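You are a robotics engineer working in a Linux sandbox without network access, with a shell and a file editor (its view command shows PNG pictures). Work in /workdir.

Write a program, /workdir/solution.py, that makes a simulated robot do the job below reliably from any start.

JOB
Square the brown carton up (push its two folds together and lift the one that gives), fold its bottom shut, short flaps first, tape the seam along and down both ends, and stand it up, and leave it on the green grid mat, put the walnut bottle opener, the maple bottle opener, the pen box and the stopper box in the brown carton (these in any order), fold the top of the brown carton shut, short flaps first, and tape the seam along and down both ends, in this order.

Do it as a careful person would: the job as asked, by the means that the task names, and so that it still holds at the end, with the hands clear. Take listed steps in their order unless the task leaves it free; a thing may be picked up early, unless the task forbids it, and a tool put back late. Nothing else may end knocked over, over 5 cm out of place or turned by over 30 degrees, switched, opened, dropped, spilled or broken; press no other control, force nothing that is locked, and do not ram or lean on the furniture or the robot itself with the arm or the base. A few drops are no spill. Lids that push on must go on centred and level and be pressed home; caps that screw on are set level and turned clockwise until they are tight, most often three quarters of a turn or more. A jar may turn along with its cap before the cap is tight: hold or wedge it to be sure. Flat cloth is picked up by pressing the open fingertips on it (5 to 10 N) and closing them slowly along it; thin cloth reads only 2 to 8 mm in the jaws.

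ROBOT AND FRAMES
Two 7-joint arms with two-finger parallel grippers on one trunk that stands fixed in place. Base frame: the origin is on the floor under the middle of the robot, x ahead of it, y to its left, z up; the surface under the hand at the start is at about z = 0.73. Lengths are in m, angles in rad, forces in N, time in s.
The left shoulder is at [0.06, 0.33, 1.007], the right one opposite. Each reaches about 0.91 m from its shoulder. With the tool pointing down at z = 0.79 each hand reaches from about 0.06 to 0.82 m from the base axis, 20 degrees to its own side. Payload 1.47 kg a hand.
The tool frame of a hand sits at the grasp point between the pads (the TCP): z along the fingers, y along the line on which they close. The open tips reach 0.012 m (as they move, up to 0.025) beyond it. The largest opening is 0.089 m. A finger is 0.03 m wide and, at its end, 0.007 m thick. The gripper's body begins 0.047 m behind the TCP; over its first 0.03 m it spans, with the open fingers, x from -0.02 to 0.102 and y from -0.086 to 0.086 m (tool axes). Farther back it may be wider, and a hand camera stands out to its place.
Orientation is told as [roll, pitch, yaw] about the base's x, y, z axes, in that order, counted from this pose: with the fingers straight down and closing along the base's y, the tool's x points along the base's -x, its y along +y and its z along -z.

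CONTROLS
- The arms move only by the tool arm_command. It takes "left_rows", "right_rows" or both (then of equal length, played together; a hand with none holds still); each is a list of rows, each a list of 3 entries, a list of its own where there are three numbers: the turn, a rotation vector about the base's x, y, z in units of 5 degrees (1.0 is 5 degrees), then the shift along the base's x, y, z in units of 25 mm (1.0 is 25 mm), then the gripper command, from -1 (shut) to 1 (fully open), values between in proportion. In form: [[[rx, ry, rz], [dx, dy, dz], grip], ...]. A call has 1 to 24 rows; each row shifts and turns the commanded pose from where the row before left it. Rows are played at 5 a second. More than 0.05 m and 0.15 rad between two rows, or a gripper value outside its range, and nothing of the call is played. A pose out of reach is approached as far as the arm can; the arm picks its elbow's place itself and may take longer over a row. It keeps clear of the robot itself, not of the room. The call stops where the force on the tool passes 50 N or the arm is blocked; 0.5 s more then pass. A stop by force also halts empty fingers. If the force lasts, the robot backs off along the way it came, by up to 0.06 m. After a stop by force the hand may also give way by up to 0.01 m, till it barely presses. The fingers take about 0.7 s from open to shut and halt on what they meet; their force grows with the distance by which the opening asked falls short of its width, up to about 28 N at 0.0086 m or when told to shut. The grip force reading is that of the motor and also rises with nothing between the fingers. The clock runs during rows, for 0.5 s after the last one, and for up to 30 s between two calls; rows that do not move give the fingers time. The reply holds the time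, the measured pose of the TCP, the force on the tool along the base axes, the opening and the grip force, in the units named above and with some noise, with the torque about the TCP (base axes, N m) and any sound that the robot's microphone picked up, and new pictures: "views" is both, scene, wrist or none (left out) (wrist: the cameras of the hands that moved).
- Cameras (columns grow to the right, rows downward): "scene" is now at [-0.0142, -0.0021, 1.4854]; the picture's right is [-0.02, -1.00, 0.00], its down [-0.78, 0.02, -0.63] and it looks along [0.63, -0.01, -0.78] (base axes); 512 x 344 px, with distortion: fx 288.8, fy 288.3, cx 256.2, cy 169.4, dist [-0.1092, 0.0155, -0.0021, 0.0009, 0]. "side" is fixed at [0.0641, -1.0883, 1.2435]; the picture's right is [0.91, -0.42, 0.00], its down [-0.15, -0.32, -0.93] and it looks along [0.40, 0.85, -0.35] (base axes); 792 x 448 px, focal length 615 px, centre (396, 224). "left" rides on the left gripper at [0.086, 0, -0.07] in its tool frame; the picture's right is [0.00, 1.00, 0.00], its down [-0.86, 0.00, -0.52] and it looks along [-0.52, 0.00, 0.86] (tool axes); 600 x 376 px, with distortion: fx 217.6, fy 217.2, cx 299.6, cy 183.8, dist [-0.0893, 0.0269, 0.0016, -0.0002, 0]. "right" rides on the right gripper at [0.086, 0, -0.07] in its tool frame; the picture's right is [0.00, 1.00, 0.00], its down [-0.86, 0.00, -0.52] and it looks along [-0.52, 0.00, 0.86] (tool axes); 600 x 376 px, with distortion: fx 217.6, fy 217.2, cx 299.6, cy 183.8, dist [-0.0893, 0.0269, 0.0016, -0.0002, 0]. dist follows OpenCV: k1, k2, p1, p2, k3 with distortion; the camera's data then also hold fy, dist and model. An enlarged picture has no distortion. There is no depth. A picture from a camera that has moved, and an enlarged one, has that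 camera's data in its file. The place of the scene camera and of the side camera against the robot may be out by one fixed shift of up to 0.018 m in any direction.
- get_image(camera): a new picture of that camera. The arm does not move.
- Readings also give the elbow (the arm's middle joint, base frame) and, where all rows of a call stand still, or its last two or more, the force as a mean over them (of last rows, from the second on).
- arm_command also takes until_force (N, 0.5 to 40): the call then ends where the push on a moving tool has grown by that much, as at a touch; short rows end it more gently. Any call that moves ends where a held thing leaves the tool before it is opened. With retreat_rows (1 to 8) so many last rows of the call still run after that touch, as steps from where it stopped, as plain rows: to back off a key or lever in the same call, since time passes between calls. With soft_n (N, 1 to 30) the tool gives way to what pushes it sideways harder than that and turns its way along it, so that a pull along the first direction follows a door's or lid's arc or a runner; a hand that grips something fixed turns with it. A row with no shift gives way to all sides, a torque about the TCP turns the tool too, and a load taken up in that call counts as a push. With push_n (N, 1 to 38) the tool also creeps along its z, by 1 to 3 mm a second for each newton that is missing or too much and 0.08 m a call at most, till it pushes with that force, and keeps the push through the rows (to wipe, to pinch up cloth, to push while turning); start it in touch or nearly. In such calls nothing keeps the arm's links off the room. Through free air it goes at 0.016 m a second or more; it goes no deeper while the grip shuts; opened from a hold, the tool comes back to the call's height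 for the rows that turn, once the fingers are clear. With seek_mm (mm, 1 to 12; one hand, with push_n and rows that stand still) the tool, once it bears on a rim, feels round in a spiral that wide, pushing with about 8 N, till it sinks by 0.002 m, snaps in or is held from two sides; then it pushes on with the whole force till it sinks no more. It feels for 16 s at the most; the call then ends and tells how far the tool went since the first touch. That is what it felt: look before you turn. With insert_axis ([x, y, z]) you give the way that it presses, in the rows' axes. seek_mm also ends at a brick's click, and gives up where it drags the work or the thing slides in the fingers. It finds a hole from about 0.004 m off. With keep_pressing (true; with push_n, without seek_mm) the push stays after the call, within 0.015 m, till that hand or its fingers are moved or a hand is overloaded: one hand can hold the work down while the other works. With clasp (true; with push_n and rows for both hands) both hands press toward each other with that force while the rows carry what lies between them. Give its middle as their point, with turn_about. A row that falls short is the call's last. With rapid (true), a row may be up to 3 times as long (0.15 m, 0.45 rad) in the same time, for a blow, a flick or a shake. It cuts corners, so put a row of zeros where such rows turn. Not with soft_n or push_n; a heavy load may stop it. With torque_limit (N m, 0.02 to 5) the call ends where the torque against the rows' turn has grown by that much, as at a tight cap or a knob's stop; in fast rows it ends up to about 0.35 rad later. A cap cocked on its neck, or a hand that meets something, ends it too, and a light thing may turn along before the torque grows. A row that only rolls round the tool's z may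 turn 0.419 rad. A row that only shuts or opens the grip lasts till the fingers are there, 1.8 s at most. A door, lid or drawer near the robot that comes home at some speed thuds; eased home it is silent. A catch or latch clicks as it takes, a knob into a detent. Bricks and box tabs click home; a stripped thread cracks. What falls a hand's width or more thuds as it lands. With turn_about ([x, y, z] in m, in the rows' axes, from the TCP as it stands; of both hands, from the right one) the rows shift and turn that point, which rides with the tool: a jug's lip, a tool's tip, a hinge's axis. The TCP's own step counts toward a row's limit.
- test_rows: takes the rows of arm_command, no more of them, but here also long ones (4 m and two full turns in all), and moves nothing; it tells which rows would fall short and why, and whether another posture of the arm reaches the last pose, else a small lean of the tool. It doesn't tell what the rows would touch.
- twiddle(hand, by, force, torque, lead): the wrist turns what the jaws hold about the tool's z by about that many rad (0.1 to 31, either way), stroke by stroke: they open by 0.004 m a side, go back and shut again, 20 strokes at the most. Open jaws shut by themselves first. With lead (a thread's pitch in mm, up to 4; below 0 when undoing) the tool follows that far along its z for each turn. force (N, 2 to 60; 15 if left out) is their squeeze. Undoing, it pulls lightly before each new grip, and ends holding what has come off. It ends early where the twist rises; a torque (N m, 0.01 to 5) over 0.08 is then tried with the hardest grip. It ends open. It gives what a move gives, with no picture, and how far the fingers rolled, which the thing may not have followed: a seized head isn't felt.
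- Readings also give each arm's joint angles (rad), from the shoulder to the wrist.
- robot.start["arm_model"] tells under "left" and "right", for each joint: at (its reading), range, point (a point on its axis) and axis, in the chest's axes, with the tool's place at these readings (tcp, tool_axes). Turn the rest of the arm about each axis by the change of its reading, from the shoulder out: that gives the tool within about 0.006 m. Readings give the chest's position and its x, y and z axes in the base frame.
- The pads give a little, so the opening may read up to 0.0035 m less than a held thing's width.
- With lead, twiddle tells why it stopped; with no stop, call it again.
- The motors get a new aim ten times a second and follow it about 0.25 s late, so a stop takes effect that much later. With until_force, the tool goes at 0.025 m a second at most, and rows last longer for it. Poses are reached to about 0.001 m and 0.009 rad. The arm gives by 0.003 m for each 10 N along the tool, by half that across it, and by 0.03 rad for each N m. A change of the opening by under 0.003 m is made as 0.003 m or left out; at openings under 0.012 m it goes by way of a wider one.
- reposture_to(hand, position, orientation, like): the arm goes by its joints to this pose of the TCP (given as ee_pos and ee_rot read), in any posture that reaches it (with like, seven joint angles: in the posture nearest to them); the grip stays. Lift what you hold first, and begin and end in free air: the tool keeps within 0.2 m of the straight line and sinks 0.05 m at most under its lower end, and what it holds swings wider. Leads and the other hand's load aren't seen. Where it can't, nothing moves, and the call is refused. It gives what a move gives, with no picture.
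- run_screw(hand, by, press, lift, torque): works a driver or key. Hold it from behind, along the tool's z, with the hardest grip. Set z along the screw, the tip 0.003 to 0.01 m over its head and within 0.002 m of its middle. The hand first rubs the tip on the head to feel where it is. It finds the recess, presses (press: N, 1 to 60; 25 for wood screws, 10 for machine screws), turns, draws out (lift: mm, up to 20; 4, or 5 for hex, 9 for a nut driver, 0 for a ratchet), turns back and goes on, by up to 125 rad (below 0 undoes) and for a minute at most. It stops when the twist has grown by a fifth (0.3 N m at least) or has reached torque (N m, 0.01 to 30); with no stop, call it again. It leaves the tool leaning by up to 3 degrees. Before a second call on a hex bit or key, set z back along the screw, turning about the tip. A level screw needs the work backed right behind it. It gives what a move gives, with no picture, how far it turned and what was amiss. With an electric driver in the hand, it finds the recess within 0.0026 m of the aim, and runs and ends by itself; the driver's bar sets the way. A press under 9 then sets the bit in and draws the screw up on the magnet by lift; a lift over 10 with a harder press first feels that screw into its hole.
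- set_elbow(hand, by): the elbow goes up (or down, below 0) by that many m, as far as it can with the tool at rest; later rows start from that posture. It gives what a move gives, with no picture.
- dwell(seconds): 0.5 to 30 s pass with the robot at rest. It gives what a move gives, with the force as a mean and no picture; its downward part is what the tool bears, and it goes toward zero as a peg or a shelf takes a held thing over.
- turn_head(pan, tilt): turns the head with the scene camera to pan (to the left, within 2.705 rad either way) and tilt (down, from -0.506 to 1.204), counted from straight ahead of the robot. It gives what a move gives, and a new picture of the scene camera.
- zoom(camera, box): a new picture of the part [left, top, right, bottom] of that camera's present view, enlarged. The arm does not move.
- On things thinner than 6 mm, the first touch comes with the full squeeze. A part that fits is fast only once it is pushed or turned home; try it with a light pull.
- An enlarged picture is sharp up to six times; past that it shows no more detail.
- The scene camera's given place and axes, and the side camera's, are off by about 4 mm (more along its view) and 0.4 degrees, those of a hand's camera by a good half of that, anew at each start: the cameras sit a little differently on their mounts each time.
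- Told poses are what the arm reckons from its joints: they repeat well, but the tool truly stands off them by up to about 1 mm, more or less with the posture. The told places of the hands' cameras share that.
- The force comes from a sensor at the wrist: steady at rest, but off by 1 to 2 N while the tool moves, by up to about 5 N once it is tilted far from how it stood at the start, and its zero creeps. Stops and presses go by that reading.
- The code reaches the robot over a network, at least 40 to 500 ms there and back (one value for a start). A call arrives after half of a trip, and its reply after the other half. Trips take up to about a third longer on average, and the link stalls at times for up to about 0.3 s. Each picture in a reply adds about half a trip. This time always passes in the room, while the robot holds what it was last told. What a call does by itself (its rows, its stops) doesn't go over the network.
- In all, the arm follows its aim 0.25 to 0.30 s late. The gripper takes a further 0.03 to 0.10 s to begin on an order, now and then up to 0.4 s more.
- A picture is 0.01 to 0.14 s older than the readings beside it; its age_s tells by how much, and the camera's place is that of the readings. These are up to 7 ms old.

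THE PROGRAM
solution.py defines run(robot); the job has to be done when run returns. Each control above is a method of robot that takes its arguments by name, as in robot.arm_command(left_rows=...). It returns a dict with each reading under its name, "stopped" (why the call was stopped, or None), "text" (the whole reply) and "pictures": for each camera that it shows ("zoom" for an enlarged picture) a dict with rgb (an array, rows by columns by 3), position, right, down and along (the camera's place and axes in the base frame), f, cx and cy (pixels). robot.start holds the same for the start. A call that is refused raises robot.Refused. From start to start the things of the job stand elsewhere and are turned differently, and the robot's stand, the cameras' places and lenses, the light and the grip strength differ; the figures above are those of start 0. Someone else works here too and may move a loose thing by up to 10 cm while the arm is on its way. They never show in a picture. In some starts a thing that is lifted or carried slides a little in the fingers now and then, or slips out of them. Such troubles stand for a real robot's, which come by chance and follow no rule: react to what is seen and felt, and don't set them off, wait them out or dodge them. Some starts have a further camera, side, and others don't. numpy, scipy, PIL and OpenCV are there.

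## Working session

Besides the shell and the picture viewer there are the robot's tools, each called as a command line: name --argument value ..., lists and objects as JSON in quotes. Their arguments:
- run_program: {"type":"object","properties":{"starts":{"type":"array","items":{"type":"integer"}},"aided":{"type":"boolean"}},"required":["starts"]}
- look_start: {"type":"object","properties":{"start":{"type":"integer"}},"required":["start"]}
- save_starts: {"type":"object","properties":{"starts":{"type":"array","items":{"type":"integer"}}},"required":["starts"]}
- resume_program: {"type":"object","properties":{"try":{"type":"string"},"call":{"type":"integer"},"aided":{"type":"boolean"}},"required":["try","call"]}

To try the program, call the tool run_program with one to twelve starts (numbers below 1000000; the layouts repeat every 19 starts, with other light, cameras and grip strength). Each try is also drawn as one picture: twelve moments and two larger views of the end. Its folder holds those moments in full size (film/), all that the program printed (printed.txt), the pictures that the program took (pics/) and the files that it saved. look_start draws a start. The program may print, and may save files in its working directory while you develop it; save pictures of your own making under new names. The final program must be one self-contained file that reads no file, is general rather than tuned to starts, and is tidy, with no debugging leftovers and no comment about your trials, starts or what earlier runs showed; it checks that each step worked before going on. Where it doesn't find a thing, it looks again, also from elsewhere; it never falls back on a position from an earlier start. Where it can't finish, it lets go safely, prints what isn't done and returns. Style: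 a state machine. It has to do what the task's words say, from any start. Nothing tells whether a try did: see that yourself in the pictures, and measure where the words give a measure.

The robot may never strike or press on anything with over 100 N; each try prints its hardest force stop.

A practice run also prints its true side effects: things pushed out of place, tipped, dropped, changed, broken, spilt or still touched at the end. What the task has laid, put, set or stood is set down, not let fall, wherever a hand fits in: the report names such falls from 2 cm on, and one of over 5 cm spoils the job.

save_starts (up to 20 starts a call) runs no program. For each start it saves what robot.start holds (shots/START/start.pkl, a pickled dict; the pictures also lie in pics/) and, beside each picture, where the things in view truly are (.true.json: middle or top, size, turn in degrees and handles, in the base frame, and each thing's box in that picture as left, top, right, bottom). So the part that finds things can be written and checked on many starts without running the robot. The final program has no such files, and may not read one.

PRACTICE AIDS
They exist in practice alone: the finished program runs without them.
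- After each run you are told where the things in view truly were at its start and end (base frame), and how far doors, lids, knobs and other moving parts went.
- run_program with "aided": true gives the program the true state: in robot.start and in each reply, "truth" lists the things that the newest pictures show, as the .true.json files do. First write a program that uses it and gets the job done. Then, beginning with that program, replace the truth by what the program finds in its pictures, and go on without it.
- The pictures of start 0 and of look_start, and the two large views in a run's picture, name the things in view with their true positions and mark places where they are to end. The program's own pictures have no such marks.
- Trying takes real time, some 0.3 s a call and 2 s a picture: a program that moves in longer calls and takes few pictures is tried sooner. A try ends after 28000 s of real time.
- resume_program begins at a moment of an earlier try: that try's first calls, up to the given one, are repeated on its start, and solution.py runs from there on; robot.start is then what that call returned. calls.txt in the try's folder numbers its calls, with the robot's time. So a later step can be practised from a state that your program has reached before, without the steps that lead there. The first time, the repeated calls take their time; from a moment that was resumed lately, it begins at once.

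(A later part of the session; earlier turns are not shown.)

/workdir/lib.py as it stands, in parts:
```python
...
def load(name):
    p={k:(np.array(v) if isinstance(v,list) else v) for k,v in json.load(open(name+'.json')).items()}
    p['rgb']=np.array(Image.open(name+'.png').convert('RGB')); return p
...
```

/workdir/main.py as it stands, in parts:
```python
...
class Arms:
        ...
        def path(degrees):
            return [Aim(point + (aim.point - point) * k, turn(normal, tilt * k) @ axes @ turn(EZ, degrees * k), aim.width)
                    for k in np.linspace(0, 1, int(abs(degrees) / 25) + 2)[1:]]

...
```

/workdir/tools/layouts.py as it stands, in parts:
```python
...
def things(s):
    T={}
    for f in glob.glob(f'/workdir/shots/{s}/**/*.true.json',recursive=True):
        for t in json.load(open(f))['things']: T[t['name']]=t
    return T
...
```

```bash
cd /workdir && cat dev.py solution.py lib.py && for f in tools/*; do echo "== $f"; [ -f $f ] && head -60 $f; done; ls runs | tail -5; nproc; free -g
```

```text
"""development harness: logging, truth, state save/restore"""
import sys,os,pickle,json,time,traceback; sys.path.insert(0,'/workdir')
import numpy as np, main as M, lib
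from main import *
np.set_printoptions(precision=4,suppress=True,linewidth=220)
CAMS=pickle.load(open('/workdir/shots/0/start.pkl','rb'))
LO,HI=np.array(CAMS['arm_model']['left']['range']).T
SHOWQ=False
class Spy:
    """wraps the robot: counts calls, keeps the truth, logs"""
    def __init__(s,robot,n0=0):
        s._r=robot; s.start=robot.start; s.Refused=robot.Refused; s.n=n0; s.truth={}; s.seen=set(); s.last=robot.start; s.note(robot.start); s.showq=SHOWQ; s.goods=False; s.prev=None; s.log=open('log.txt','w')
    def note(s,r):
        if r.get('truth'): s.seen={t['name'] for t in r['truth']}
        for t in r.get('truth') or []: s.truth[t['name']]=t
        if 'left_ee_pos' in r: s.last=r
    def ang(s):
        T=s.truth
        if 'brown carton' not in T: return ''
        a=' '.join(''.join(w[0] for w in n.split()[2:])[:2]+'%d'%t['now']+('' if n in s.seen else '?') for n,t in sorted(T.items()) if 'now' in t and t['now'] and not n.endswith(('back wall','right wall')) and abs(t['now'])>2.5)
        if s.goods and T['brown carton']['centre'][2]<0.79 and 'pen box' in T:
            c=T['brown carton']; B=Place(*c['centre'],c['yaw']+90)
            for n in GOODS:
                d=B.axes.T@(np.array(T[n]['centre'])-B.at(-0.077,0,-0.05))
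                if abs(d[0])<0.08 and abs(d[1])<0.12 and n in s.seen: a+=f" {n[:3]}{np.round(d*1000).astype(int).tolist()}/{(T[n]['yaw']-B.yaw+45)%90-45:.0f}/{T[n].get('tilt')}"
        c=T['brown carton']; a+=' c%s y%s t%s'%(c['centre'],c['yaw'],c['tilt']); k=a.replace('?',''); same=k==getattr(s,'prev',None); s.prev=k; return '' if same else a
    def __getattr__(s,name):
        f=getattr(s._r,name)
        def call(**k):
            s.n+=1
            try: r=f(**k)
            except s.Refused as e:
                print(s.n,name,'REFUSED',e,file=s.log,flush=True); raise
            s.note(r)
            if name in('arm_command','reposture_to','set_elbow'):
                fr=sys._getframe(1)
                while fr.f_back and not isinstance(fr.f_locals.get('self'),M.Job) and fr.f_code.co_filename.endswith('main.py'): fr=fr.f_back
                o=f"{s.n} {fr.f_code.co_name}:{fr.f_lineno} t{r['clock']:.0f}"
                for h in HANDS:
                    if not(h+'_rows' in k or k.get('hand')==h):
                        if np.linalg.norm(r[h+'_ft_force'])>3: o+=f" {h[0]}{np.linalg.norm(r[h+'_ft_force']):.0f}N"
                    else:
                        q=np.array(r[h+'_joint angles']); m=np.minimum(q-LO,HI-q)
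                        o+=f" {h[0].upper()}{np.round(r[h+'_ee_pos'],3).tolist()} F{np.round(r[h+'_ft_force'],1).tolist()} w{r[h+'_gripper_width']*1000:.0f}".replace(', ',' ')
                        if m.min()<0.25: o+=f' !J{m.argmin()+1}={q[m.argmin()]:.2f}'
                        if (name=='reposture_to' and k.get('hand')==h) or (s.showq and h+'_rows' in k): o+=(' q'+str(np.round(q,1).tolist())+' e'+str(np.round(r[h+'_elbow'],2).tolist())).replace(', ',' ')
                ex=[l[:110] for l in r['text'].split('\n') if l and not l.startswith(('clock','left_','right_','chest','head','left joints','right joints'))]
                print(o,s.ang(),*ex,file=s.log,flush=True)
            return r
        return call
def tplace(t,flip=False):
    yaw=t['yaw']+(90 if t['size'][1]>t['size'][0] else 0)
    return Place(*t['centre'],yaw)
class TruthEyes:
    def __init__(s,robot,arms): s.r=robot; s.arms=arms
    def look(s,name=None):
        p=s.r.get_image(camera='scene')['pictures']['scene']; return s.r.truth
    def table(s):
        T=s.look()
        for b in([100,100,280,240],[200,100,400,240],[300,80,480,220]): s.r.zoom(camera='scene',box=b)
        if 'red tape gun' not in T:
            for y in(-0.45,-0.55,-0.38):
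                s.arms.go('right',Aim(vec(0.6,y,1.0))); s.r.get_image(camera='right')
                if 'red tape gun' in T: break
        return Place(*T['green grid mat']['top'],0),{n:tplace(T[n]) for n in GOODS},Place(*T['red tape gun']['centre'],T['red tape gun']['yaw'])
    def flat_carton(s):
        t=s.r.truth['brown carton']; return Place(*t['centre'][:2],TABLE,t['yaw']+90)
    def lying_carton(s,guess):
        T=s.look(); t=T['brown carton']; return Place(*t['centre'][:2],TABLE,t['yaw']+90,T['brown carton left wall']['now'])
    def standing_carton(s,guess,**k):
        T=s.look(); l,r=(np.array(T[f'brown carton {h} wall']['centre']) for h in HANDS)
        if (l-r)[1]<0: l,r=r,l
        d=l-r; c=(l+r)/2
        return Place(*c,np.degrees(np.arctan2(d[1],d[0]))-90,T['brown carton left wall']['now'])
    def gun(s,guess):
        s.r.get_image(camera='right'); t=s.r.truth['red tape gun']; return Place(*t['centre'],t['yaw'])
    def good(s,name,guess):
        s.r.get_image(camera='left'); p=tplace(s.r.truth[name]); return Place(*p.point,guess.yaw+(p.yaw-guess.yaw+90)%180-90)
def snap(job,name,pt=None,rad=0.2,cam='side'):
    pt=job.box.point+0.04*EZ if pt is None else pt
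    c=CAMS['pictures'][cam]; u=lib.proj(c,pt); d=(pt-c['position'])@c['along']; k=c['f']*rad/d; H,W=c['rgb'].shape[:2]
    try: lib.save(job.robot.zoom(camera=cam,box=[int(b) for b in(max(0,u[0]-k*W/H),max(0,u[1]-k),min(W,u[0]+k*W/H),min(H,u[1]+k))])['pictures']['zoom'],name)
    except job.robot.Refused: pass
SKIP=('robot','arms','eyes')
def drive(robot,resume=None,state='survey',until='stop',truth=True,snaps=True,after=None,force=None,patch=None):
    mem=pickle.load(open(resume,'rb')) if resume else None
    spy=Spy(robot,mem['n'] if mem else 0)
    if truth: M.Eyes=TruthEyes
    if mem: spy.start=dict(mem['start'],**{k:v for k,v in robot.start.items() if k!='pictures'}); spy.start.update({k:v for k,v in mem['reading'].items() if k not in robot.start})
    job=M.Job(spy)
    if mem:
        job.__dict__.update(mem['job']); job.arms.point,job.arms.axes,job.arms.opening=mem['arms']; state=mem['state']; spy.truth={**mem['truth'],**spy.truth}
        job.eyes.__dict__.update(mem.get('eyes',{})); state=force or state; job.__dict__.update(patch or {})
    t0=time.time()
    try:
        while True:
            pickle.dump(dict(n=spy.n,state=state,job={k:v for k,v in job.__dict__.items() if k not in SKIP},arms=(job.arms.point,job.arms.axes,job.arms.opening),truth=spy.truth,
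                eyes={k:v for k,v in job.eyes.__dict__.items() if k not in('robot','r','arms')},
                reading={k:v for k,v in job.arms.reading.items() if k!='pictures'},start={k:v for k,v in spy.start.items() if k!='pictures'}),open(f'm{spy.n:03d}_{state}.pkl','wb'))
            if state in(until,'stop'): break
            print(f'{spy.n}:{state}',end=' '); print('==',state,file=spy.log)
            old=state; state=getattr(job,state)()
            if snaps and job.box is not None: snap(job,f's{spy.n:03d}_{old}')
        if after: after(job)
    except Trouble as e:
        print('TROUBLE',e); print('TROUBLE',e,file=spy.log); snap(job,'s999',job.mat.point+0.15*EZ,0.3)
    except Exception: traceback.print_exc(file=sys.stdout)
    spy.log.close(); print('real',round(time.time()-t0))
    return job
import sys,glob; sys.path.insert(0,'/workdir')
import dev
from dev import *
def after(job):
    arms=a=job.arms; b=box=job.box; far=job.far; self=job
    arms.press('left', -EZ, 13, np.zeros(3), 1500, 0.025)
    arms.go('right', self.roller(far - 0.012, self.over - 0.002, 66), self.roller(far - 0.004, 0.004, 67),
            self.roller(far - 0.001, -0.003, 68), self.roller(far - 0.001, -0.01, 70), step=0.003, rest=3)
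    wall = far - 0.001 - arms.press('right', -box.ey, 5.5, self.free, 900, 0.015)
    for v in(-0.02,-0.03,-0.04,-0.05): arms.go('right', self.roller(wall, v, 70), step=0.005, rest=2)
    for tilt in (58,52,48,45,42,39,36):
        arms.go('right', self.roller(wall + max(0.0, 0.0273 * sin(66 - tilt) - 0.012), -0.05, tilt), swing=0.06, rest=2)
        if arms.heard('snap'): break
    arms.go('right', self.roller(wall + 0.03, -0.05, tilt), step=0.015)
    arms.go('right', self.roller(wall + 0.035, 0.03, 60), step=0.015)
    arms.shift('left', 0.03 * EZ, step=0.01)
    arms.go('left', Aim(box.at(0, 0.07, 0.21)), Aim(box.at(0, 0.2, 0.31)), Aim(vec(0.5, 0.33, 1.2)))
    arms.go('right', self.roller(0.05, 0.07, 40), self.roller(-0.1, 0.07, 0), self.gun_ready())
    o=b.ey
    a.wind('left',Aim(b.point+0.24*o+0.06*EZ,leaning(-o,o,55),0.089))
    lib.save(job.robot.zoom(camera='left',box=[200,70,400,250])['pictures']['zoom'],'h0')
def run(robot): drive(robot,'/workdir/runs/041_start0/m262_down_end.pkl',until='down_end',after=after)
import numpy as np, json, time, cv2
from scipy.spatial.transform import Rotation as Rot
from PIL import Image
R0=np.diag([-1.,1.,-1.])
D=np.pi/180
def A(*a): return np.array(a,float)
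def unit(v): v=np.asarray(v,float); return v/np.linalg.norm(v)
def rv(v): return Rot.from_rotvec(np.asarray(v,float)).as_matrix()
def Rx(a): return rv([a*D,0,0])
def Ry(a): return rv([0,a*D,0])
def Rz(a): return rv([0,0,a*D])
def rpy2R(r): return Rot.from_euler('xyz',r).as_matrix()@R0
def R2rpy(R): return Rot.from_matrix(R@R0.T).as_euler('xyz')
def frame(z,x):
    z=unit(z); x=np.asarray(x,float); x=unit(x-z*(x@z)); return np.column_stack([x,np.cross(z,x),z])
def g_of(w): return float(np.clip(w/0.089*2-1,-1,1))
np.set_printoptions(precision=4,suppress=True,linewidth=200)
class Bot:
    def __init__(s,robot):
        s.r=robot; s.last=robot.start; s.truth={}; s.n=0
        s.cmd={}; s.grip={}
        s.note(robot.start)
        for h in('left','right'):
            s.cmd[h]=s.pose(h); 
            w=s.last[h+'_gripper_width']; s.grip[h]=-1 if s.last[h+'_gripper_force']>8 else g_of(w)
    def note(s,r):
        if 'left_ee_pos' in r: s.last=r
        s.seen=[t['name'] for t in r.get('truth') or []]
        for t in r.get('truth') or []: s.truth[t['name']]=t
        return r
    def pose(s,h): return np.array(s.last[h+'_ee_pos']),rpy2R(s.last[h+'_ee_rot'])
    def F(s,h): return np.array(s.last[h+'_ft_force'])
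    def st(s,tag=''):
        r=s.last; o=f"[{r['clock']:.1f}] {tag}"
        for h in('left','right'):
            o+=f" | {h[0]} {np.array(r[h+'_ee_pos'])} F{r[h+'_ft_force']} w{r[h+'_gripper_width']:.4f}"
        ex=[l[:150].replace('the force on the tool changed by as much as was asked; the commanded pose now lies on the row','touch')[:110] for l in r['text'].split('\n') if not l.startswith(('clock','left_','right_','chest','head','left joints','right joints'))]
        print(o,*ex)
    def path(s,h,wps,v=0.04,w=0.12):
        p,R=s.cmd[h]; g=s.grip[h]; out=[]
        for wp in wps:
            p1=p if wp[0] is None else np.array(wp[0],float); R1=R if len(wp)<2 or wp[1] is None else wp[1]
            g1=g if len(wp)<3 or wp[2] is None else wp[2]
            d=Rot.from_matrix(R1@R.T).as_rotvec()
            n=max(1,int(np.ceil(max(np.linalg.norm(p1-p)/v,np.linalg.norm(d)/w)-1e-6)))
            if len(wp)>3: n=max(n,wp[3])
            for i in range(1,n+1): out.append((p+(p1-p)*i/n,rv(d*i/n)@R,g1))
            p,R,g=p1,R1,g1
        return out
    def rows(s,h,pts):
        p,R=s.cmd[h]; rows=[]
        for p1,R1,g in pts:
            rows.append([(Rot.from_matrix(R1@R.T).as_rotvec()/(5*D)).tolist(),((p1-p)/0.025).tolist(),float(g)]); p,R=p1,R1
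        return rows
    def go(s,left=None,right=None,v=0.04,w=0.12,tag=None,sync=False,**kw):
        P={h:s.path(h,x,v,w) for h,x in(('left',left),('right',right)) if x is not None}
        n=max(len(x) for x in P.values())
        for h in P: P[h]+= [P[h][-1]]*(n-len(P[h]))
        for i in range(0,n,24):
            a={h+'_rows':s.rows(h,P[h][i:i+24]) for h in P}
            k=dict(kw)
            if i+24<n: k.pop('views',None)
            r=s.note(s.r.arm_command(**a,**k)); s.n+=1
            for h in P:
                e=P[h][i:i+24][-1]; s.grip[h]=e[2]
                if r['stopped'] or 'push_n' in kw or 'soft_n' in kw: s.cmd[h]=s.pose(h)
                else:
                    s.cmd[h]=(e[0],e[1])
                    err=np.linalg.norm(s.pose(h)[0]-e[0])
                    if err>0.006: print('   off',h,s.pose(h)[0]-e[0])
                    if sync: s.cmd[h]=s.pose(h)
            if r['stopped']: break
        if tag is not None or r['stopped']: s.st(tag or '')
        return r
    def repo(s,h,p,R,like=None):
        k={} if like is None else dict(like=list(map(float,like)))
        r=s.note(s.r.reposture_to(hand=h,position=list(map(float,p)),orientation=R2rpy(R).tolist(),**k)); s.cmd[h]=s.pose(h); return r
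    def pic(s,cam,name=None):
        r=s.note(s.r.get_image(camera=cam)); p=r['pictures'][cam]
        if name: save(p,name)
        return p
    def zoom(s,cam,box,name=None):
        r=s.note(s.r.zoom(camera=cam,box=[int(b) for b in box])); p=r['pictures']['zoom']
        if name: save(p,name)
        return p
    def zat(s,cam,pt,rad,name):
        c=s.cams[cam]; u=proj(c,pt); d=(np.array(pt)-c['position'])@c['along']; k=c['f']*rad/d
        H,W=c['rgb'].shape[:2]
        return s.zoom(cam,[max(0,u[0]-k*W/H),max(0,u[1]-k),min(W,u[0]+k*W/H),min(H,u[1]+k)],name)
    def angles(s):
        return ' '.join(''.join(w[0] for w in n.split()[2:])+'=%d'%t['now']+('' if n in s.seen else '?') for n,t in sorted(s.truth.items()) if 'now' in t and (t['now'] or n not in s.seen))+' c=%s'%[s.truth['brown carton'].get(k) for k in('centre','yaw','tilt')]
def save(p,name):
    Image.fromarray(p['rgb']).save(name+'.png')
    json.dump({k:(np.asarray(v).tolist()) for k,v in p.items() if k!='rgb'},open(name+'.json','w'))
def load(name):
    p={k:(np.array(v) if isinstance(v,list) else v) for k,v in json.load(open(name+'.json')).items()}
    p['rgb']=np.array(Image.open(name+'.png').convert('RGB')); return p
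def proj(c,P):
    d=np.asarray(P,float)-c['position']; z=d@c['along']; x=d@c['right']/z; y=d@c['down']/z
    if c.get('dist') is not None:
        k1,k2,p1,p2,k3=c['dist']; r2=x*x+y*y; k=1+k1*r2+k2*r2*r2+k3*r2**3
        x,y=x*k+2*p1*x*y+p2*(r2+2*x*x),y*k+p1*(r2+2*y*y)+2*p2*x*y
    return np.stack([c['f']*x+c['cx'],c.get('fy',c['f'])*y+c['cy']],-1)
def ray(c,uv):
    uv=np.asarray(uv,float); xd=(uv[...,0]-c['cx'])/c['f']; yd=(uv[...,1]-c['cy'])/c.get('fy',c['f']); x,y=xd,yd
    if c.get('dist') is not None:
        k1,k2,p1,p2,k3=c['dist']
        for _ in range(20):
            r2=x*x+y*y; k=1+k1*r2+k2*r2*r2+k3*r2**3
            x,y=(xd-2*p1*x*y-p2*(r2+2*x*x))/k,(yd-p1*(r2+2*y*y)-2*p2*x*y)/k
    return x[...,None]*c['right']+y[...,None]*c['down']+c['along']
def onz(c,uv,z):
    d=ray(c,uv); return c['position']+d*((z-c['position'][2])/d[...,2])[...,None]
== tools/__pycache__
== tools/build.py
import glob
open('/workdir/main.py','w').write(''.join(open(f).read() for f in sorted(glob.glob('/workdir/src/*.py'))))
== tools/k_cross.py
import sys; sys.path.insert(0,'/workdir/tools')
from kin import *
ez=A(0,0,1); ex=A(1,0,0); ey=A(0,1,0)
def seg(a,b,r,n=6): return np.c_[a+(b-a)*np.linspace(0,1,n)[:,None],np.full(n,r)]
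< truncated lines 254-335 >
...',q)))
    for be in(0,15,30):
      for te in(55,75):
        WP=[(-0.125,-0.045,-30),(-0.12,0.012,-10),(-0.09,0.012,10),(-0.02,0.012,10),(0.11,0.012,te),(0.125,-0.012,te),(0.125,-0.045,te)]
        res=[]
        for q0 in sols('right',*gp(c,s,*WP[0],be,1)[:2],n=14):
            q=q0; mm=margin('right',q).min(); tr=9; zl=9; Bs=[]
            for i,w in enumerate(WP):
                p,R,g=gp(c,s,*w,be,1); q,m=trk('right',q,p,R)
                if q is None: break
                mm=min(mm,m); B=balls('right',q); tr=min(tr,trunk(B)); zl=min(zl,(B[:,2]-B[:,3]).min())
                if i>4: Bs.append(np.vstack([B,g]))
            else:
                B=np.vstack(Bs); cl=[clear(B,l[3]) for l in Ls]; k=int(np.argmax(cl))
                res.append((min(cl[k],mm/3,tr,zl-0.74),cl[k],np.median(cl),mm,zl,Ls[k][0],Ls[k][1],q0,q,Ls[k][2]))
        res.sort(key=lambda r:-r[0])
        print(c,sa,be,te,len(res),end=' ')
        for r in res[:1]: print(np.round(r[:7],3),np.round(r[7],1),np.round(r[8],1),np.round(r[9],1),end='')
        print(flush=True)
== tools/k_fam.py
import sys; sys.path.insert(0,'/workdir/tools')
from k_cross2 import *
from multiprocessing import Pool
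def fine(h,q,p1,R1):
    q=np.array(q); qs=[]
    for p,R in interp([fk(h,q),(p1,R1)],0.02,0.08)[1:]:
        q=ik(h,p,R,q,25)
        if q is None: return None
        qs.append(q)
    return qs
def WPs(te): return [(-0.128,-0.048,-40),(-0.12,0.012,-10),(-0.09,0.012,10),(-0.04,0.012,10),(0.1,0.012,te),(0.125,-0.012,te),(0.125,-0.05,te),(0.135,-0.05,40)]
def Lball(c,s):
    n=np.cross(s,ez); R2=rv(-s*12*D)@rv(-n*12*D)@frame(-ez,-s)
    return balls('left',ik('left',c+0.025*ez,R2,[0.45,0.55,0.35,1.6,-0.33,0.73,-0.37]))
def run1(c,yaw,be,cam,te,q0):
    s=Rz(90+yaw)@ex; W=WPs(te); q=ik('right',*gp(c,s,*W[0],be,cam,-0.055)[:2],q0)
    if q is None: return None
    Q=[q]; cl=[]; BL=Lball(c,s); zl=9; tr=9
    for i,w in enumerate(W[1:],1):
        qs=fine('right',Q[-1],*gp(c,s,*w,be,cam,-0.055)[:2])
        if qs is None: return None
        Q+=qs; B=balls('right',Q[-1]); zl=min(zl,(B[:,2]-B[:,3]).min()); tr=min(tr,trunk(B))
        if i>=4: cl.append(clear(B,BL))
    Q=np.array(Q); m=np.min([margin('right',x) for x in Q],0)
    return dict(m=m.min(),j=m.argmin()+1,j6=np.abs(Q[:,5]).min(),cl=min(cl[:3]),cl40=cl[3],zl=zl,tr=tr,q0=Q[0],q1=Q[-2],el=fk('right',Q[-2],True)[2][3])
def job(a):
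    be,cam,te,yaw=a; c=A(0.56,-0.15,0.904); s=Rz(90+yaw)@ex; out=[]
    for q0 in sols('right',*gp(c,s,*WPs(te)[0],be,cam,-0.055)[:2],n=40):
        if margin('right',q0).min()<0.2: continue
        r=run1(c,yaw,be,cam,te,q0)
        if r and r['m']>0.12 and r['zl']>0.76 and r['tr']>0: out.append(r)
    out.sort(key=lambda r:-min(r['cl'],r['m']/4,r['j6']/4+0.03))
    return a,out
if __name__=='__main__':
    c=A(0.547,-0.151,0.904); s=Rz(105)@ex
    q=ik('right',*gp(c,s,-0.205,0.06,-30,15,1,-0.055)[:2],[-1.7,-0.2,1.1,2.1,1.8,1.0,1.7])
    for w in WPs(70)[:5]:
        qs=fine('right',q,*gp(c,s,*w,15,1,-0.055)[:2])
        if qs is None: print('fail',w); break
        q=qs[-1]; print(w,np.round(q,2))
    with Pool(2) as P:
        for a,out in P.imap(job,[(be,cam,65,15) for be in(-20,0,15,30) for cam in(1,-1)]):
            print(a,len(out))
            for r in out[:4]: print('   m%.2f J%d j6 %.2f cl %.3f %.3f zl %.2f tr %.2f'%tuple(r[k] for k in('m','j','j6','cl','cl40','zl','tr')),np.round(r['q0'],1),np.round(r['q1'],1),np.round(r['el'],2))
== tools/k_fam2.py
import sys; sys.path.insert(0,'/workdir/tools')
from k_fam import *
CS=[A(0.595,-0.17,0.904),A(0.595,-0.17,0.83),A(0.53,-0.11,0.904),A(0.53,-0.11,0.83)]
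def job(a):
    be,cam,te,yaw=a; c=A(0.56,-0.15,0.87); s=Rz(90+yaw)@ex; out=[]
    for q0 in sols('right',*gp(c,s,*WPs(te)[0],be,cam,-0.055)[:2],n=90):
        if margin('right',q0).min()<0.2: continue
        rs=[]
        for cc in CS:
            r=run1(cc,yaw,be,cam,te,q0)
            if not(r and r['m']>0.12 and r['zl']>0.76 and r['tr']>0): break
            rs.append(r)
        else:
            r={k:min(x[k] for x in rs) for k in('m','j6','cl','cl40','zl','tr')}; r.update(q0=q0,q1=rs[0]['q1'],el=rs[0]['el'],e0=fk('right',q0,True)[2][3],j=min(rs,key=lambda x:x['m'])['j']); out.append(r)
    out.sort(key=lambda r:-min(r['cl'],r['m']/5,r['j6']/5))
    return a,out
if __name__=='__main__':
    with Pool(2) as P:
        for a,out in P.imap(job,[(be,cam,65,yaw) for yaw in(15,25,35) for be in(-10,0,15,30) for cam in(1,-1)]):
            print(a,len(out))
            for r in out[:2]:
              if r['j6']>0.1: print('   m%.2f J%d j6 %.2f cl %.3f %.3f zl %.2f tr %.2f'%tuple(r[k] for k in('m','j','j6','cl','cl40','zl','tr')),np.round(r['q0'],1),np.round(r['q1'],1),np.round(r['e0'],2),np.round(r['el'],2))
== tools/k_fam3.py
import sys; sys.path.insert(0,'/workdir/tools')
from k_fam import *
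def swivel(q):
    T,R,p,a=fk('right',q,True); S=p[0]; w=unit(T-0.247*R[:,2]-S); up=unit(ez-w*(w@ez)); lf=np.cross(up,w); e=p[3]-S
    return np.degrees(np.arctan2(e@lf,e@up))
for be in(0,10):
 for c in(A(0.595,-0.17,0.83),A(0.53,-0.11,0.904)):
  s=Rz(105)@ex; BL=Lball(c,s); print('be',be,c)
  for w in[(-0.128,-0.048,-40),(-0.12,0.012,-10),(-0.04,0.012,10),(0.02,0.012,35),(0.1,0.012,65),(0.125,-0.05,65),(0.135,-0.05,40)]:
    S=[(swivel(q),q) for q in sols('right',*gp(c,s,*w,be,-1,-0.055)[:2],n=150) if margin('right',q).min()>0.15 and q[5]<0 and abs(q[4])<2.2 and q[2]>0 and q[0]<0.5]
    S.sort(key=lambda x:x[0]); o=''; last=-999
    for a,q in S:
        if a-last>19 and abs(a)<100: last=a; o+=' %d:(%.1f %.1f %.1f)'%(a,*q[4:])+('c%.0f'%(1000*clear(balls('right',q),BL)) if w[0]>0.09 else '')
    print('  ',w,o)
== tools/k_tape.py
import sys; sys.path.insert(0,'/workdir/tools')
from kin import *
ez=A(0,0,1)
def gunpose(P,s,tilt,be):
    Rt=frame(A(np.sin(be*D),0,-np.cos(be*D)),A(0,0,1) if be>0 else A(1,0,0)); pt=A(-0.05,-0.017,0.005); roller=A(0.141,-0.051,0)
    Gm=np.column_stack([-ez,-s,np.cross(ez,s)]); Gm=rv(np.cross(ez,s)*tilt*D)@Gm
    return P+Gm@(pt-roller),Gm@Rt
def path(c,sa,be,top):
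    s=Rz(sa)@A(1,0,0); P=lambda u,v:A(c[0],c[1],top)+u*s+v*ez
    return [gunpose(P(-0.15,0.03),s,0,be),gunpose(P(-0.13,-0.05),s,0,be),gunpose(P(-0.125,0.01),s,0,be),gunpose(P(-0.05,0.01),s,0,be),gunpose(P(0.125,0.01),s,65,be),gunpose(P(0.125,-0.05),s,65,be),gunpose(P(0.135,-0.05),s,30,be)]
def seg(a,b,n=5): return a+(b-a)*np.linspace(0,1,n)[:,None]
def score(c,sa,be,top):
    P=interp(path(c,sa,be,top),0.03,0.15); best=(-9,)
    for q in sols('right',*P[0],n=5):
        qs,ok=track('right',q,P)
        if not ok: continue
        m=min(margin('right',x).min() for x in qs); j4=min(x[3] for x in qs); cl=9; zl=9
        for x in qs:
            T,R,pts,_=fk('right',x,True)
            body=np.vstack([seg(pts[3],pts[5]),seg(pts[5],T-0.2*R[:,2],2),seg(T-0.2*R[:,2],T-0.05*R[:,2],3)])
            cl=min(cl,np.linalg.norm(body[2:,:2]-[0.06,-0.33],axis=1).min(),np.linalg.norm(body[:,:2],axis=1).min()); zl=min(zl,body[:,2].min())
        sc=min(m,(j4-0.55),(cl-0.13)*8,(zl-0.79)*15)
        if sc>best[0]: best=(sc,m,j4,cl,zl,qs[0])
    return best
if __name__=='__main__':
  for be in(10,35):
    for sa in(120,150,180,200,220):
        o=[]
        for c in[(0.5,-0.06),(0.5,-0.2),(0.58,-0.06),(0.58,-0.2)]:
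            o.append('%5.2f/%5.2f'%(score(c,sa,be,0.904)[0],score(c,sa,be,0.83)[0]))
        print(be,sa,*o,flush=True)
== tools/kin.py
import sys; sys.path.insert(0,'/workdir')
from lib import *
import pickle
from scipy.optimize import least_squares
M=pickle.load(open('/workdir/shots/0/start.pkl','rb'))['arm_model']
CH=A(0,0,1.007)
def fk(h,q,full=False):
    m=M[h]; R=np.eye(3); t=np.zeros(3); pts=[]; axs=[]
    for i in range(7):
        a=unit(m['axis'][i]); p=np.array(m['point'][i])
        pts.append(R@p+t+CH); axs.append(R@a)
        Ri=rv(a*(q[i]-m['at'][i])); t=R@(p-Ri@p)+t; R=R@Ri
    P=R@np.array(m['tcp'])+t+CH; RR=R@np.array(m['tool_axes']).T
    return (P,RR,np.array(pts),np.array(axs)) if full else (P,RR)
def lim(h): return np.array(M[h]['range']).T
def jac(h,q):
    P,R,pts,axs=fk(h,q,True); return P,R,np.vstack([np.cross(axs,P-pts).T,axs.T])
def ik(h,p,R,q0,it=100):
    q=np.array(q0,float); lo,hi=lim(h)
    for _ in range(it):
        P,Rc,J=jac(h,q); e=np.r_[p-P,Rot.from_matrix(R@Rc.T).as_rotvec()*0.3]; J[3:]*=0.3
        if np.linalg.norm(e)<1e-4: return q
        dq=J.T@np.linalg.solve(J@J.T+1e-4*np.eye(6),e); dq*=min(1,0.3/np.abs(dq).max()); q=np.clip(q+dq,lo,hi)
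    return None
def sols(h,p,R,n=40,seed=0):
    rng=np.random.default_rng(seed); lo,hi=lim(h); out=[]
    for _ in range(n):
        q=ik(h,p,R,rng.uniform(lo,hi))
        if q is not None: out.append(q)
    return out
def interp(poses,v=0.02,w=0.1):
    out=[poses[0]]
    for (p0,Ra),(p1,Rb) in zip(poses[:-1],poses[1:]):
        d=Rot.from_matrix(Rb@Ra.T).as_rotvec(); n=max(1,int(np.ceil(max(np.linalg.norm(p1-p0)/v,np.linalg.norm(d)/w))))
        out+=[(p0+(p1-p0)*i/n,rv(d*i/n)@Ra) for i in range(1,n+1)]
    return out
def margin(h,q):
    lo,hi=lim(h); return np.minimum(q-lo,hi-q)
def track(h,q,poses):
    qs=[]; lo,hi=lim(h)
    for p,R in poses:
        for _ in range(2):
            P,Rc,J=jac(h,q); N=np.eye(7)-np.linalg.pinv(J)@J
            g=np.exp(-(q-lo)*3)-np.exp(-(hi-q)*3); q=q+np.clip(N@g*0.5,-0.05,0.05)
        q1=ik(h,p,R,q,30)
        if q1 is None or np.abs(q1-q).max()>0.6: return qs,False
        q=q1; qs.append(q)
    return qs,True
def plan(h,poses,n=30,show=6):
    P=interp(poses); res=[]
    for q in sols(h,*P[0],n=n):
        qs,ok=track(h,q,P)
        if not qs: continue
        el=np.array([fk(h,x,True)[2][3] for x in qs])
        res.append((ok,len(qs),min(margin(h,x).min() for x in qs),qs,el))
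    res.sort(key=lambda r:(-r[1],-round(r[2],1),-r[4][:,2].min()))
    for ok,k,m,qs,el in res[:show]: print(ok,k,len(P),round(m,2),np.round(qs[0],2),np.round(qs[-1],2),np.round(el[0],2),np.round(el[-1],2))
    return res
== tools/layouts.py
import sys; sys.path.insert(0,'/workdir')
from lib import *
import glob,pickle
def things(s):
    T={}
    for f in glob.glob(f'/workdir/shots/{s}/**/*.true.json',recursive=True):
        for t in json.load(open(f))['things']: T[t['name']]=t
    return T
if __name__=='__main__':
    T=things(0)
    for n,t in T.items():
        if 'carton ' not in n: print(n,{k:v for k,v in t.items() if k not in('name','box')})
    S=330; ims=[]
    for s in range(19):
        T=things(s); im=np.full((330,400,3),255,np.uint8)
        px=lambda p:(int(170-p[1]*S),int(320-(p[0]-0.1)*S))
        def rect(c,yaw,a,b,col,off=(0,0)):
            R=Rz(yaw)[:2,:2]; P=[np.array(c[:2])+R@(A(i*a/2,j*b/2)+off) for i,j in((1,1),(1,-1),(-1,-1),(-1,1))]
            cv2.polylines(im,[np.array([px(p) for p in P])],True,col,1)
        m=T['green grid mat']; rect(m['top'],0,0.3,0.45,(0,150,0))
        c=T['brown carton']; rect(c['centre'],c['yaw']+90,0.244,0.37,(0,100,200),A(0,-0.075))
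        for n,t in T.items():
            if 'gun' in n: rect(t['centre'],t['yaw'],0.306,0.126,(0,0,255)); rect(t['centre'],t['yaw'],0.13,0.02,(0,0,255),A(-0.088,-0.017))
            elif any(k in n for k in('opener','pen box','stopper box')) and 'goal' not in n: rect(t['centre'],t['yaw'],t['size'][0],t['size'][1],(255,0,0) if 'stopper' not in n else (0,0,120))
        cv2.circle(im,px(A(0.06,0.33)),int(0.7*S),(200,200,200),1)
        cv2.putText(im,str(s),(5,20),0,0.7,(0,0,0),2); ims.append(im[30:300]); cv2.putText(ims[-1],str(s),(5,20),0,0.7,(0,0,0),2)
        print(s,np.round(m['top'],3),np.round(c['centre'],3),c['yaw'],[n for n in T if 'gun' in n])
    ims.append(ims[0]*0)
    cv2.imwrite('/workdir/tmp/lay.png',np.vstack([np.hstack(ims[i:i+4]) for i in range(0,20,4)]))
== tools/lg
#!/bin/bash
# print log of the last (or given) run, optionally from a pattern on
d=${D:-$(ls -d /workdir/runs/* | tail -1)}
if [ -n "$1" ]; then sed -n "/== $1/,\$p" $d/log.txt | cut -c1-${W:-220}; else cut -c1-${W:-220} $d/log.txt; fi
== tools/mont.py
import sys, cv2, numpy as np
def mont(files, out, cols=3, scale=1.0, label=True):
    ims=[]
    for f in files:
        im=cv2.imread(f)
        if im is None: continue
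        im=cv2.resize(im,None,fx=scale,fy=scale,interpolation=cv2.INTER_CUBIC if scale>1 else cv2.INTER_AREA)
        if label: cv2.putText(im,f[-28:],(3,12),cv2.FONT_HERSHEY_SIMPLEX,0.45,(0,0,255),1)
        ims.append(im)
    h=max(i.shape[0] for i in ims); w=max(i.shape[1] for i in ims)
    rows=(len(ims)+cols-1)//cols
    M=np.zeros((rows*h,cols*w,3),np.uint8)
    for k,i in enumerate(ims):
        M[(k//cols)*h:(k//cols)*h+i.shape[0],(k%cols)*w:(k%cols)*w+i.shape[1]]=i
    cv2.imwrite(out,M)
if __name__=='__main__':
    mont(sys.argv[4:],sys.argv[1],int(sys.argv[2]),float(sys.argv[3]))
== tools/plan.py
"""offline IK checks with the program's own Chain"""
import sys; sys.path.insert(0,'/workdir')
import pickle, numpy as np, main as M
from main import *
np.set_printoptions(precision=2,suppress=True,linewidth=200)
S=pickle.load(open('/workdir/shots/0/start.pkl','rb'))
class R:
    start=S
    Refused=Exception
def job(box=None):
    M.Eyes=lambda *a:None
    j=M.Job(R); j.box=box; return j
CH=job().arms.chain
def elbow(h,q):
    c=CH[h]; T=Rotation.from_rotvec(c.axes*(q-c.zero)[:,None]).as_matrix(); Rm,s=np.eye(3),np.zeros(3); P=[]
    for p,t in zip(c.points,T):
        P.append(Rm@p+s); s,Rm=s+Rm@(p-t@p),Rm@t
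    return P
def follow(h,aims,seed,show=1):
    q=np.array(seed,float)
    for i,a in enumerate(aims):
        n=CH[h].solve(a.point,a.axes,q)
        if n is None: print(' none',a.point); continue
        q=n
        if i%show==0 or i==len(aims)-1: print(' ',a.point,q,'room %.2f'%CH[h].room(q),'e',elbow(h,q)[3],'w',elbow(h,q)[5])
    return q
== tools/py
#!/bin/bash
cd /workdir; PYTHONPATH=$PYTHONPATH:/workdir exec python3 "$@"
== tools/rect.py
import sys; sys.path.insert(0,'/workdir')
from lib import *
def rect(c,o,ex,ey,xr,yr,res=0.0005,grid=0.01):
    xs=np.arange(xr[0],xr[1],res); ys=np.arange(yr[1],yr[0],-res)
    X,Y=np.meshgrid(xs,ys); P=o+X[...,None]*ex+Y[...,None]*ey
    uv=proj(c,P).astype(np.float32)-0.5
    im=cv2.remap(c['rgb'],uv[...,0],uv[...,1],cv2.INTER_CUBIC)[...,::-1].copy()
    if grid:
        ov=im.copy()
        for x in np.arange(np.ceil(xr[0]/grid)*grid,xr[1],grid):
            i=int(round((x-xr[0])/res)); cv2.line(ov,(i,0),(i,im.shape[0]),(255,255,0),1); cv2.putText(im,'%d'%round(x*1000),(i,10),0,0.33,(255,0,0),1)
        for y in np.arange(np.ceil(yr[0]/grid)*grid,yr[1],grid):
            i=int(round((yr[1]-y)/res)); cv2.line(ov,(0,i),(im.shape[1],i),(255,255,0),1); cv2.putText(im,'%d'%round(y*1000),(0,i),0,0.33,(255,0,0),1)
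        im=cv2.addWeighted(im,0.75,ov,0.25,0)
    return im
039_start0
040_start0
041_start0
042_start0
043_start0
2
               total        used        free      shared  buff/cache   available
Mem:               3           0           3           0           0           3
Swap:              0           0           0
```

```bash
cd /workdir && ls shots/0 shots/0/pics runs/041_start0 runs/040_start0 runs/031_start0| head -120; rm -f tmp/m.png; python3 tools/mont.py tmp/m.png 3 1.0 shots/{0,1,2,6,7,13}/pics/000_scene.png
```

```text
runs/031_start0:
calls.txt
film
film.png
log.txt
m000_survey.pkl
m008_square.pkl
m028_upend.pkl
m037_overfold.pkl
m046_short_flaps.pkl
m054_long_flaps.pkl
m063_shut.pkl
pics
printed.txt
s027_square.json
s027_square.png
s036_upend.json
s036_upend.png
s045_overfold.json
s045_overfold.png
s053_short_flaps.json
s053_short_flaps.png
s062_long_flaps.json
s062_long_flaps.png
s999.json
s999.png
solution.py

runs/040_start0:
calls.txt
film
film.png
h0.json
h0.png
log.txt
m133_pick.pkl
m140_stow.pkl
m151_pick.pkl
m158_stow.pkl
m168_pick.pkl
m175_stow.pkl
m185_pick.pkl
m192_stow.pkl
m202_stop.pkl
pics
printed.txt
s139_pick.json
s139_pick.png
s150_stow.json
s150_stow.png
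s157_pick.json
s157_pick.png
s167_stow.json
s167_stow.png
s174_pick.json
s174_pick.png
s184_stow.json
s184_stow.png
s191_pick.json
s191_pick.png
s201_stow.json
s201_stow.png
solution.py

runs/041_start0:
calls.txt
film
film.png
log.txt
m202_short_flaps.pkl
m213_long_flaps.pkl
m222_shut.pkl
m228_take_gun.pkl
m234_first_end.pkl
m251_seam.pkl
m256_last_end.pkl
m262_down_end.pkl
m268_put_gun.pkl
m277_finish.pkl
m280_stop.pkl
pics
printed.txt
s212_short_flaps.json
s212_short_flaps.png
s221_long_flaps.json
s221_long_flaps.png
s227_shut.json
s227_shut.png
s233_take_gun.json
s233_take_gun.png
s250_first_end.json
s250_first_end.png
s255_seam.json
s255_seam.png
s261_last_end.json
s261_last_end.png
s267_down_end.json
s267_down_end.png
s276_put_gun.json
s276_put_gun.png
s279_finish.json
s279_finish.png
solution.py

shots/0:
pics
start.pkl

shots/0/pics:
000_left.json
000_left.png
000_left.true.json
000_right.json
000_right.png
000_right.true.json
000_scene.json
000_scene.png
000_scene.true.json
000_side.json
000_side.png
```

View /workdir/tmp/m.png

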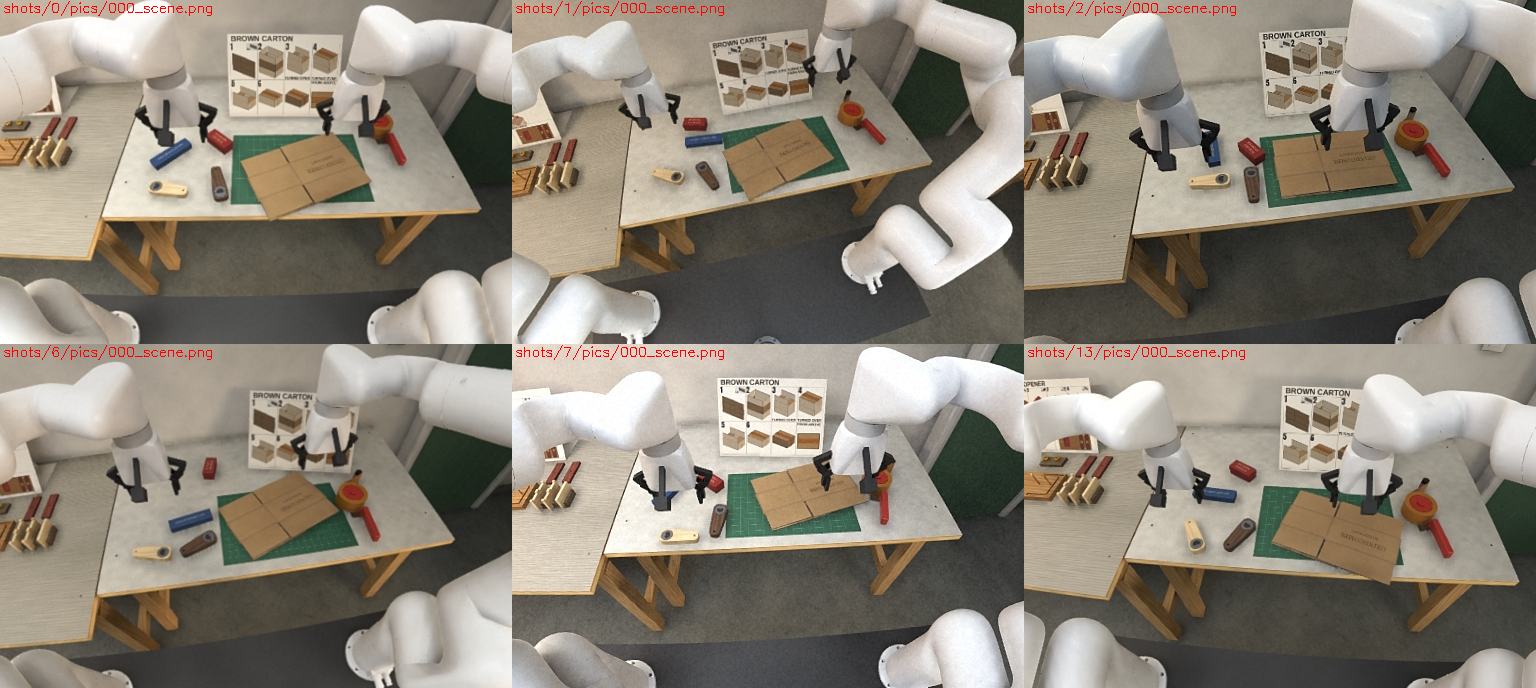

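```bash
cd /workdir && grep -h -o "stopped[^|]*" runs/04[0-3]*/log.txt | sort | uniq -c | sort -rn | head -5 | cut -c1-250; grep -h REFUSED runs/*/log.txt | cut -c1-250; cat runs/040_start0/h0.json; echo; python3 -c "
from PIL import Image
import glob
for f in ['runs/040_start0/h0.png','runs/040_start0/s139_pick.png']+sorted(glob.glob('runs/031_start0/pics/*.png'))[:8]: print(f,Image.open(f).size)
import pickle
S=pickle.load(open('shots/0/start.pkl','rb')); print({k:(v if k!='rgb' else v.shape) for k,v in S['pictures']['left'].items()})
"; tail -3 runs/043_start0/printed.txt | cut -c1-300; head -30 runs/041_start0/calls.txt | cut -c1-150 | tail -5; tools/py -c "
import sys; sys.path.insert(0,'tools')
from layouts import things
for n,t in things(0).items():
    if 'carton ' not in n: print(n,{k:v for k,v in t.items() if k not in('name','box')})
" | cut -c1-260
```

```text
      2 stopped in row 7 (left hand): the force on the tool changed by as much as was asked; the commanded pose now li
      1 stopped: stopped in row 3 (left hand): the held thing left the tool; the commanded pose is now the measured one
      1 stopped in row 9 (right hand): the force on the tool changed by as much as was asked; the commanded pose now l
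      1 stopped in row 8 (left hand): the force on the tool changed by as much as was asked; the commanded pose now li
      1 stopped in row 5 (left hand): the force on the tool changed by as much as was asked; the commanded pose now li
{"position": [0.5649, -0.2029, 1.0506], "right": [-0.9651, -0.2617, 0.0013], "down": [-0.223, 0.825, 0.5192], "along": [-0.137, 0.5008, -0.8547], "f": 282.0, "cx": 299.2, "cy": 173.4, "age_s": 0.031}
runs/040_start0/h0.png (600, 377)
runs/040_start0/s139_pick.png (792, 448)
runs/031_start0/pics/000_left.png (600, 376)
runs/031_start0/pics/000_right.png (600, 376)
runs/031_start0/pics/000_scene.png (512, 344)
runs/031_start0/pics/000_side.png (792, 448)
runs/031_start0/pics/004_scene.png (512, 344)
runs/031_start0/pics/005_zoom.png (512, 346)
runs/031_start0/pics/006_zoom.png (512, 346)
runs/031_start0/pics/007_zoom.png (512, 346)
{'position': array([0.3513, 0.1537, 1.1013]), 'right': array([-1.3e-03,  1.0e+00,  2.0e-04]), 'down': array([0.8561, 0.001 , 0.5168]), 'along': array([ 5.168e-01,  8.000e-04, -8.561e-01]), 'f': 217.6, 'cx': 299.6, 'cy': 183.8, 'fy': 217.2, 'dist': array([-0.0893,  0.0269,  0.0016, -0.0002,  0.    ]), 'model': 'radial', 'age_s': 0.047, 'rgb': (376, 600, 3)}
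TROUBLE a move was stopped: stopped in row 3 (left hand): the held thing left the tool; the commanded pose is now the measured one
real 43
26 61.4 s arm_command
27 64.2 s reposture_to
28 64.6 s zoom
29 65.3 s get_image
30 69.9 s reposture_to
brown carton {'centre': [0.532, -0.108, 0.732], 'size': [0.22, 0.096, 0.004], 'yaw': -69.0, 'tilt': 0, 'foot_top_z': [0.73, 0.733]}
green grid mat {'top': [0.588, -0.16, 0.73], 'size': [0.45, 0.3], 'yaw': -90.0}
walnut bottle opener {'centre': [0.511, 0.105, 0.741], 'size': [0.048, 0.128, 0.022], 'yaw': 102.0, 'tilt': 0, 'foot_top_z': [0.73, 0.752]}
maple bottle opener {'centre': [0.489, 0.262, 0.741], 'size': [0.048, 0.128, 0.022], 'yaw': -11.0, 'tilt': 0, 'foot_top_z': [0.73, 0.752]}
pen box {'centre': [0.639, 0.276, 0.743], 'size': [0.04, 0.15, 0.026], 'yaw': 44.0, 'tilt': 0, 'foot_top_z': [0.73, 0.756]}
stopper box {'centre': [0.688, 0.111, 0.749], 'size': [0.095, 0.044, 0.038], 'yaw': 45.0, 'tilt': 0, 'foot_top_z': [0.73, 0.768]}
```

```bash
cd /workdir && rm -f tmp/m.png; python3 tools/mont.py tmp/m.png 4 0.66 shots/{0,1,6,7,13,16}/pics/000_{left,right}.png; tools/py -c "
import pickle,numpy as np
for s in range(19):
    S=pickle.load(open(f'shots/{s}/start.pkl','rb')); print(s,S['left_ee_pos'],S['right_ee_pos'],S['left_ee_rot'],S['head pan, tilt'],list(S['pictures']),[round(S['pictures'][c]['f']) for c in ('scene','left')],S['pictures']['scene']['rgb'].shape,S['pictures']['left']['rgb'].shape)
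" | cut -c1-200
```

```text
0 [0.4364, 0.1542, 1.0307] [0.4805, -0.2341, 1.0051] [0.0, 0.0, 0.0] [-0.023, 0.895] ['scene', 'right', 'left', 'side'] [289, 218] (344, 512, 3) (376, 600, 3)
1 [0.5382, 0.1852, 0.9828] [0.5677, -0.3465, 1.0145] [0.0, -0.002, 0.002] [-0.229, 0.979] ['scene', 'right', 'left', 'side'] [240, 218] (344, 512, 3) (376, 600, 3)
2 [0.4425, 0.137, 1.0288] [0.4166, -0.2025, 1.0558] [0.002, 0.0, 0.0] [-0.133, 0.866] ['scene', 'right', 'left', 'side'] [305, 218] (344, 512, 3) (376, 600, 3)
3 [0.3893, 0.2499, 1.0638] [0.4495, -0.1115, 1.0038] [0.0, -0.001, 0.0] [-0.127, 0.942] ['scene', 'right', 'left', 'side'] [304, 218] (344, 512, 3) (376, 600, 3)
4 [0.4158, 0.3199, 1.0713] [0.4459, -0.1229, 1.0237] [0.002, 0.002, 0.0] [0.124, 0.784] ['scene', 'right', 'left', 'side'] [298, 218] (344, 512, 3) (376, 600, 3)
5 [0.5677, 0.2308, 0.9919] [0.4602, -0.2069, 0.9757] [0.0, 0.0, 0.0] [-0.124, 0.923] ['scene', 'right', 'left', 'side'] [301, 218] (344, 512, 3) (376, 600, 3)
6 [0.4411, 0.1399, 1.0398] [0.4942, -0.2767, 1.0229] [0.0, 0.0, 0.0] [-0.164, 0.895] ['scene', 'right', 'left', 'side'] [270, 218] (344, 512, 3) (376, 600, 3)
7 [0.4244, 0.1843, 1.0048] [0.418, -0.1987, 1.0365] [0.0, 0.0, 0.0] [-0.061, 0.895] ['scene', 'right', 'left', 'side'] [277, 218] (344, 512, 3) (376, 600, 3)
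8 [0.341, 0.6152, 1.0146] [0.4356, -0.1569, 0.9916] [0.0, 0.0, 0.0] [-0.115, 0.937] ['scene', 'right', 'left', 'side'] [240, 218] (344, 512, 3) (376, 600, 3)
9 [0.4588, 0.0573, 1.0103] [0.4708, -0.353, 1.046] [0.0, 0.001, 0.0] [-0.188, 0.929] ['scene', 'right', 'left', 'side'] [299, 218] (344, 512, 3) (376, 600, 3)
10 [0.4918, 0.4113, 0.9623] [0.4522, -0.098, 1.0374] [-0.002, 0.0, 0.002] [0.054, 0.953] ['scene', 'right', 'left', 'side'] [292, 218] (344, 512, 3) (376, 600, 3)
11 [0.4251, 0.323, 1.0304] [0.3874, -0.0576, 1.0498] [0.0, 0.0, 0.0] [0.096, 0.911] ['scene', 'right', 'left', 'side'] [301, 218] (344, 512, 3) (376, 600, 3)
12 [0.4582, 0.0696, 1.0381] [0.4294, -0.3176, 1.0506] [0.0, 0.0, 0.002] [-0.159, 0.901] ['scene', 'right', 'left', 'side'] [295, 218] (344, 512, 3) (376, 600, 3)
13 [0.4554, 0.2796, 0.9652] [0.4419, -0.1382, 0.9951] [0.0, -0.001, 0.0] [0.072, 0.874] ['scene', 'right', 'left', 'side'] [295, 218] (344, 512, 3) (376, 600, 3)
14 [0.436, 0.1557, 1.0389] [0.4844, -0.2648, 0.9977] [0.0, 0.0, 0.001] [-0.169, 0.929] ['scene', 'right', 'left', 'side'] [287, 218] (344, 512, 3) (376, 600, 3)
15 [0.4202, 0.194, 1.0516] [0.3975, -0.2371, 1.0719] [0.0, 0.0, 0.0] [-0.122, 0.89] ['scene', 'right', 'left', 'side'] [279, 218] (344, 512, 3) (376, 600, 3)
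16 [0.4459, 0.1241, 0.9934] [0.4444, -0.2851, 1.0259] [-0.002, -0.002, 0.0] [0.052, 0.892] ['scene', 'right', 'left', 'side'] [272, 218] (344, 512, 3) (376, 600, 3)
17 [0.4437, 0.1322, 0.9793] [0.4263, -0.1805, 1.0652] [0.0, 0.0, 0.0] [-0.093, 0.939] ['scene', 'right', 'left', 'side'] [262, 218] (344, 512, 3) (376, 600, 3)
18 [0.4405, 0.1427, 1.0049] [0.4319, -0.2626, 1.008] [0.0, 0.0, 0.0] [-0.117, 0.885] ['scene', 'right', 'left', 'side'] [287, 218] (344, 512, 3) (376, 600, 3)
```

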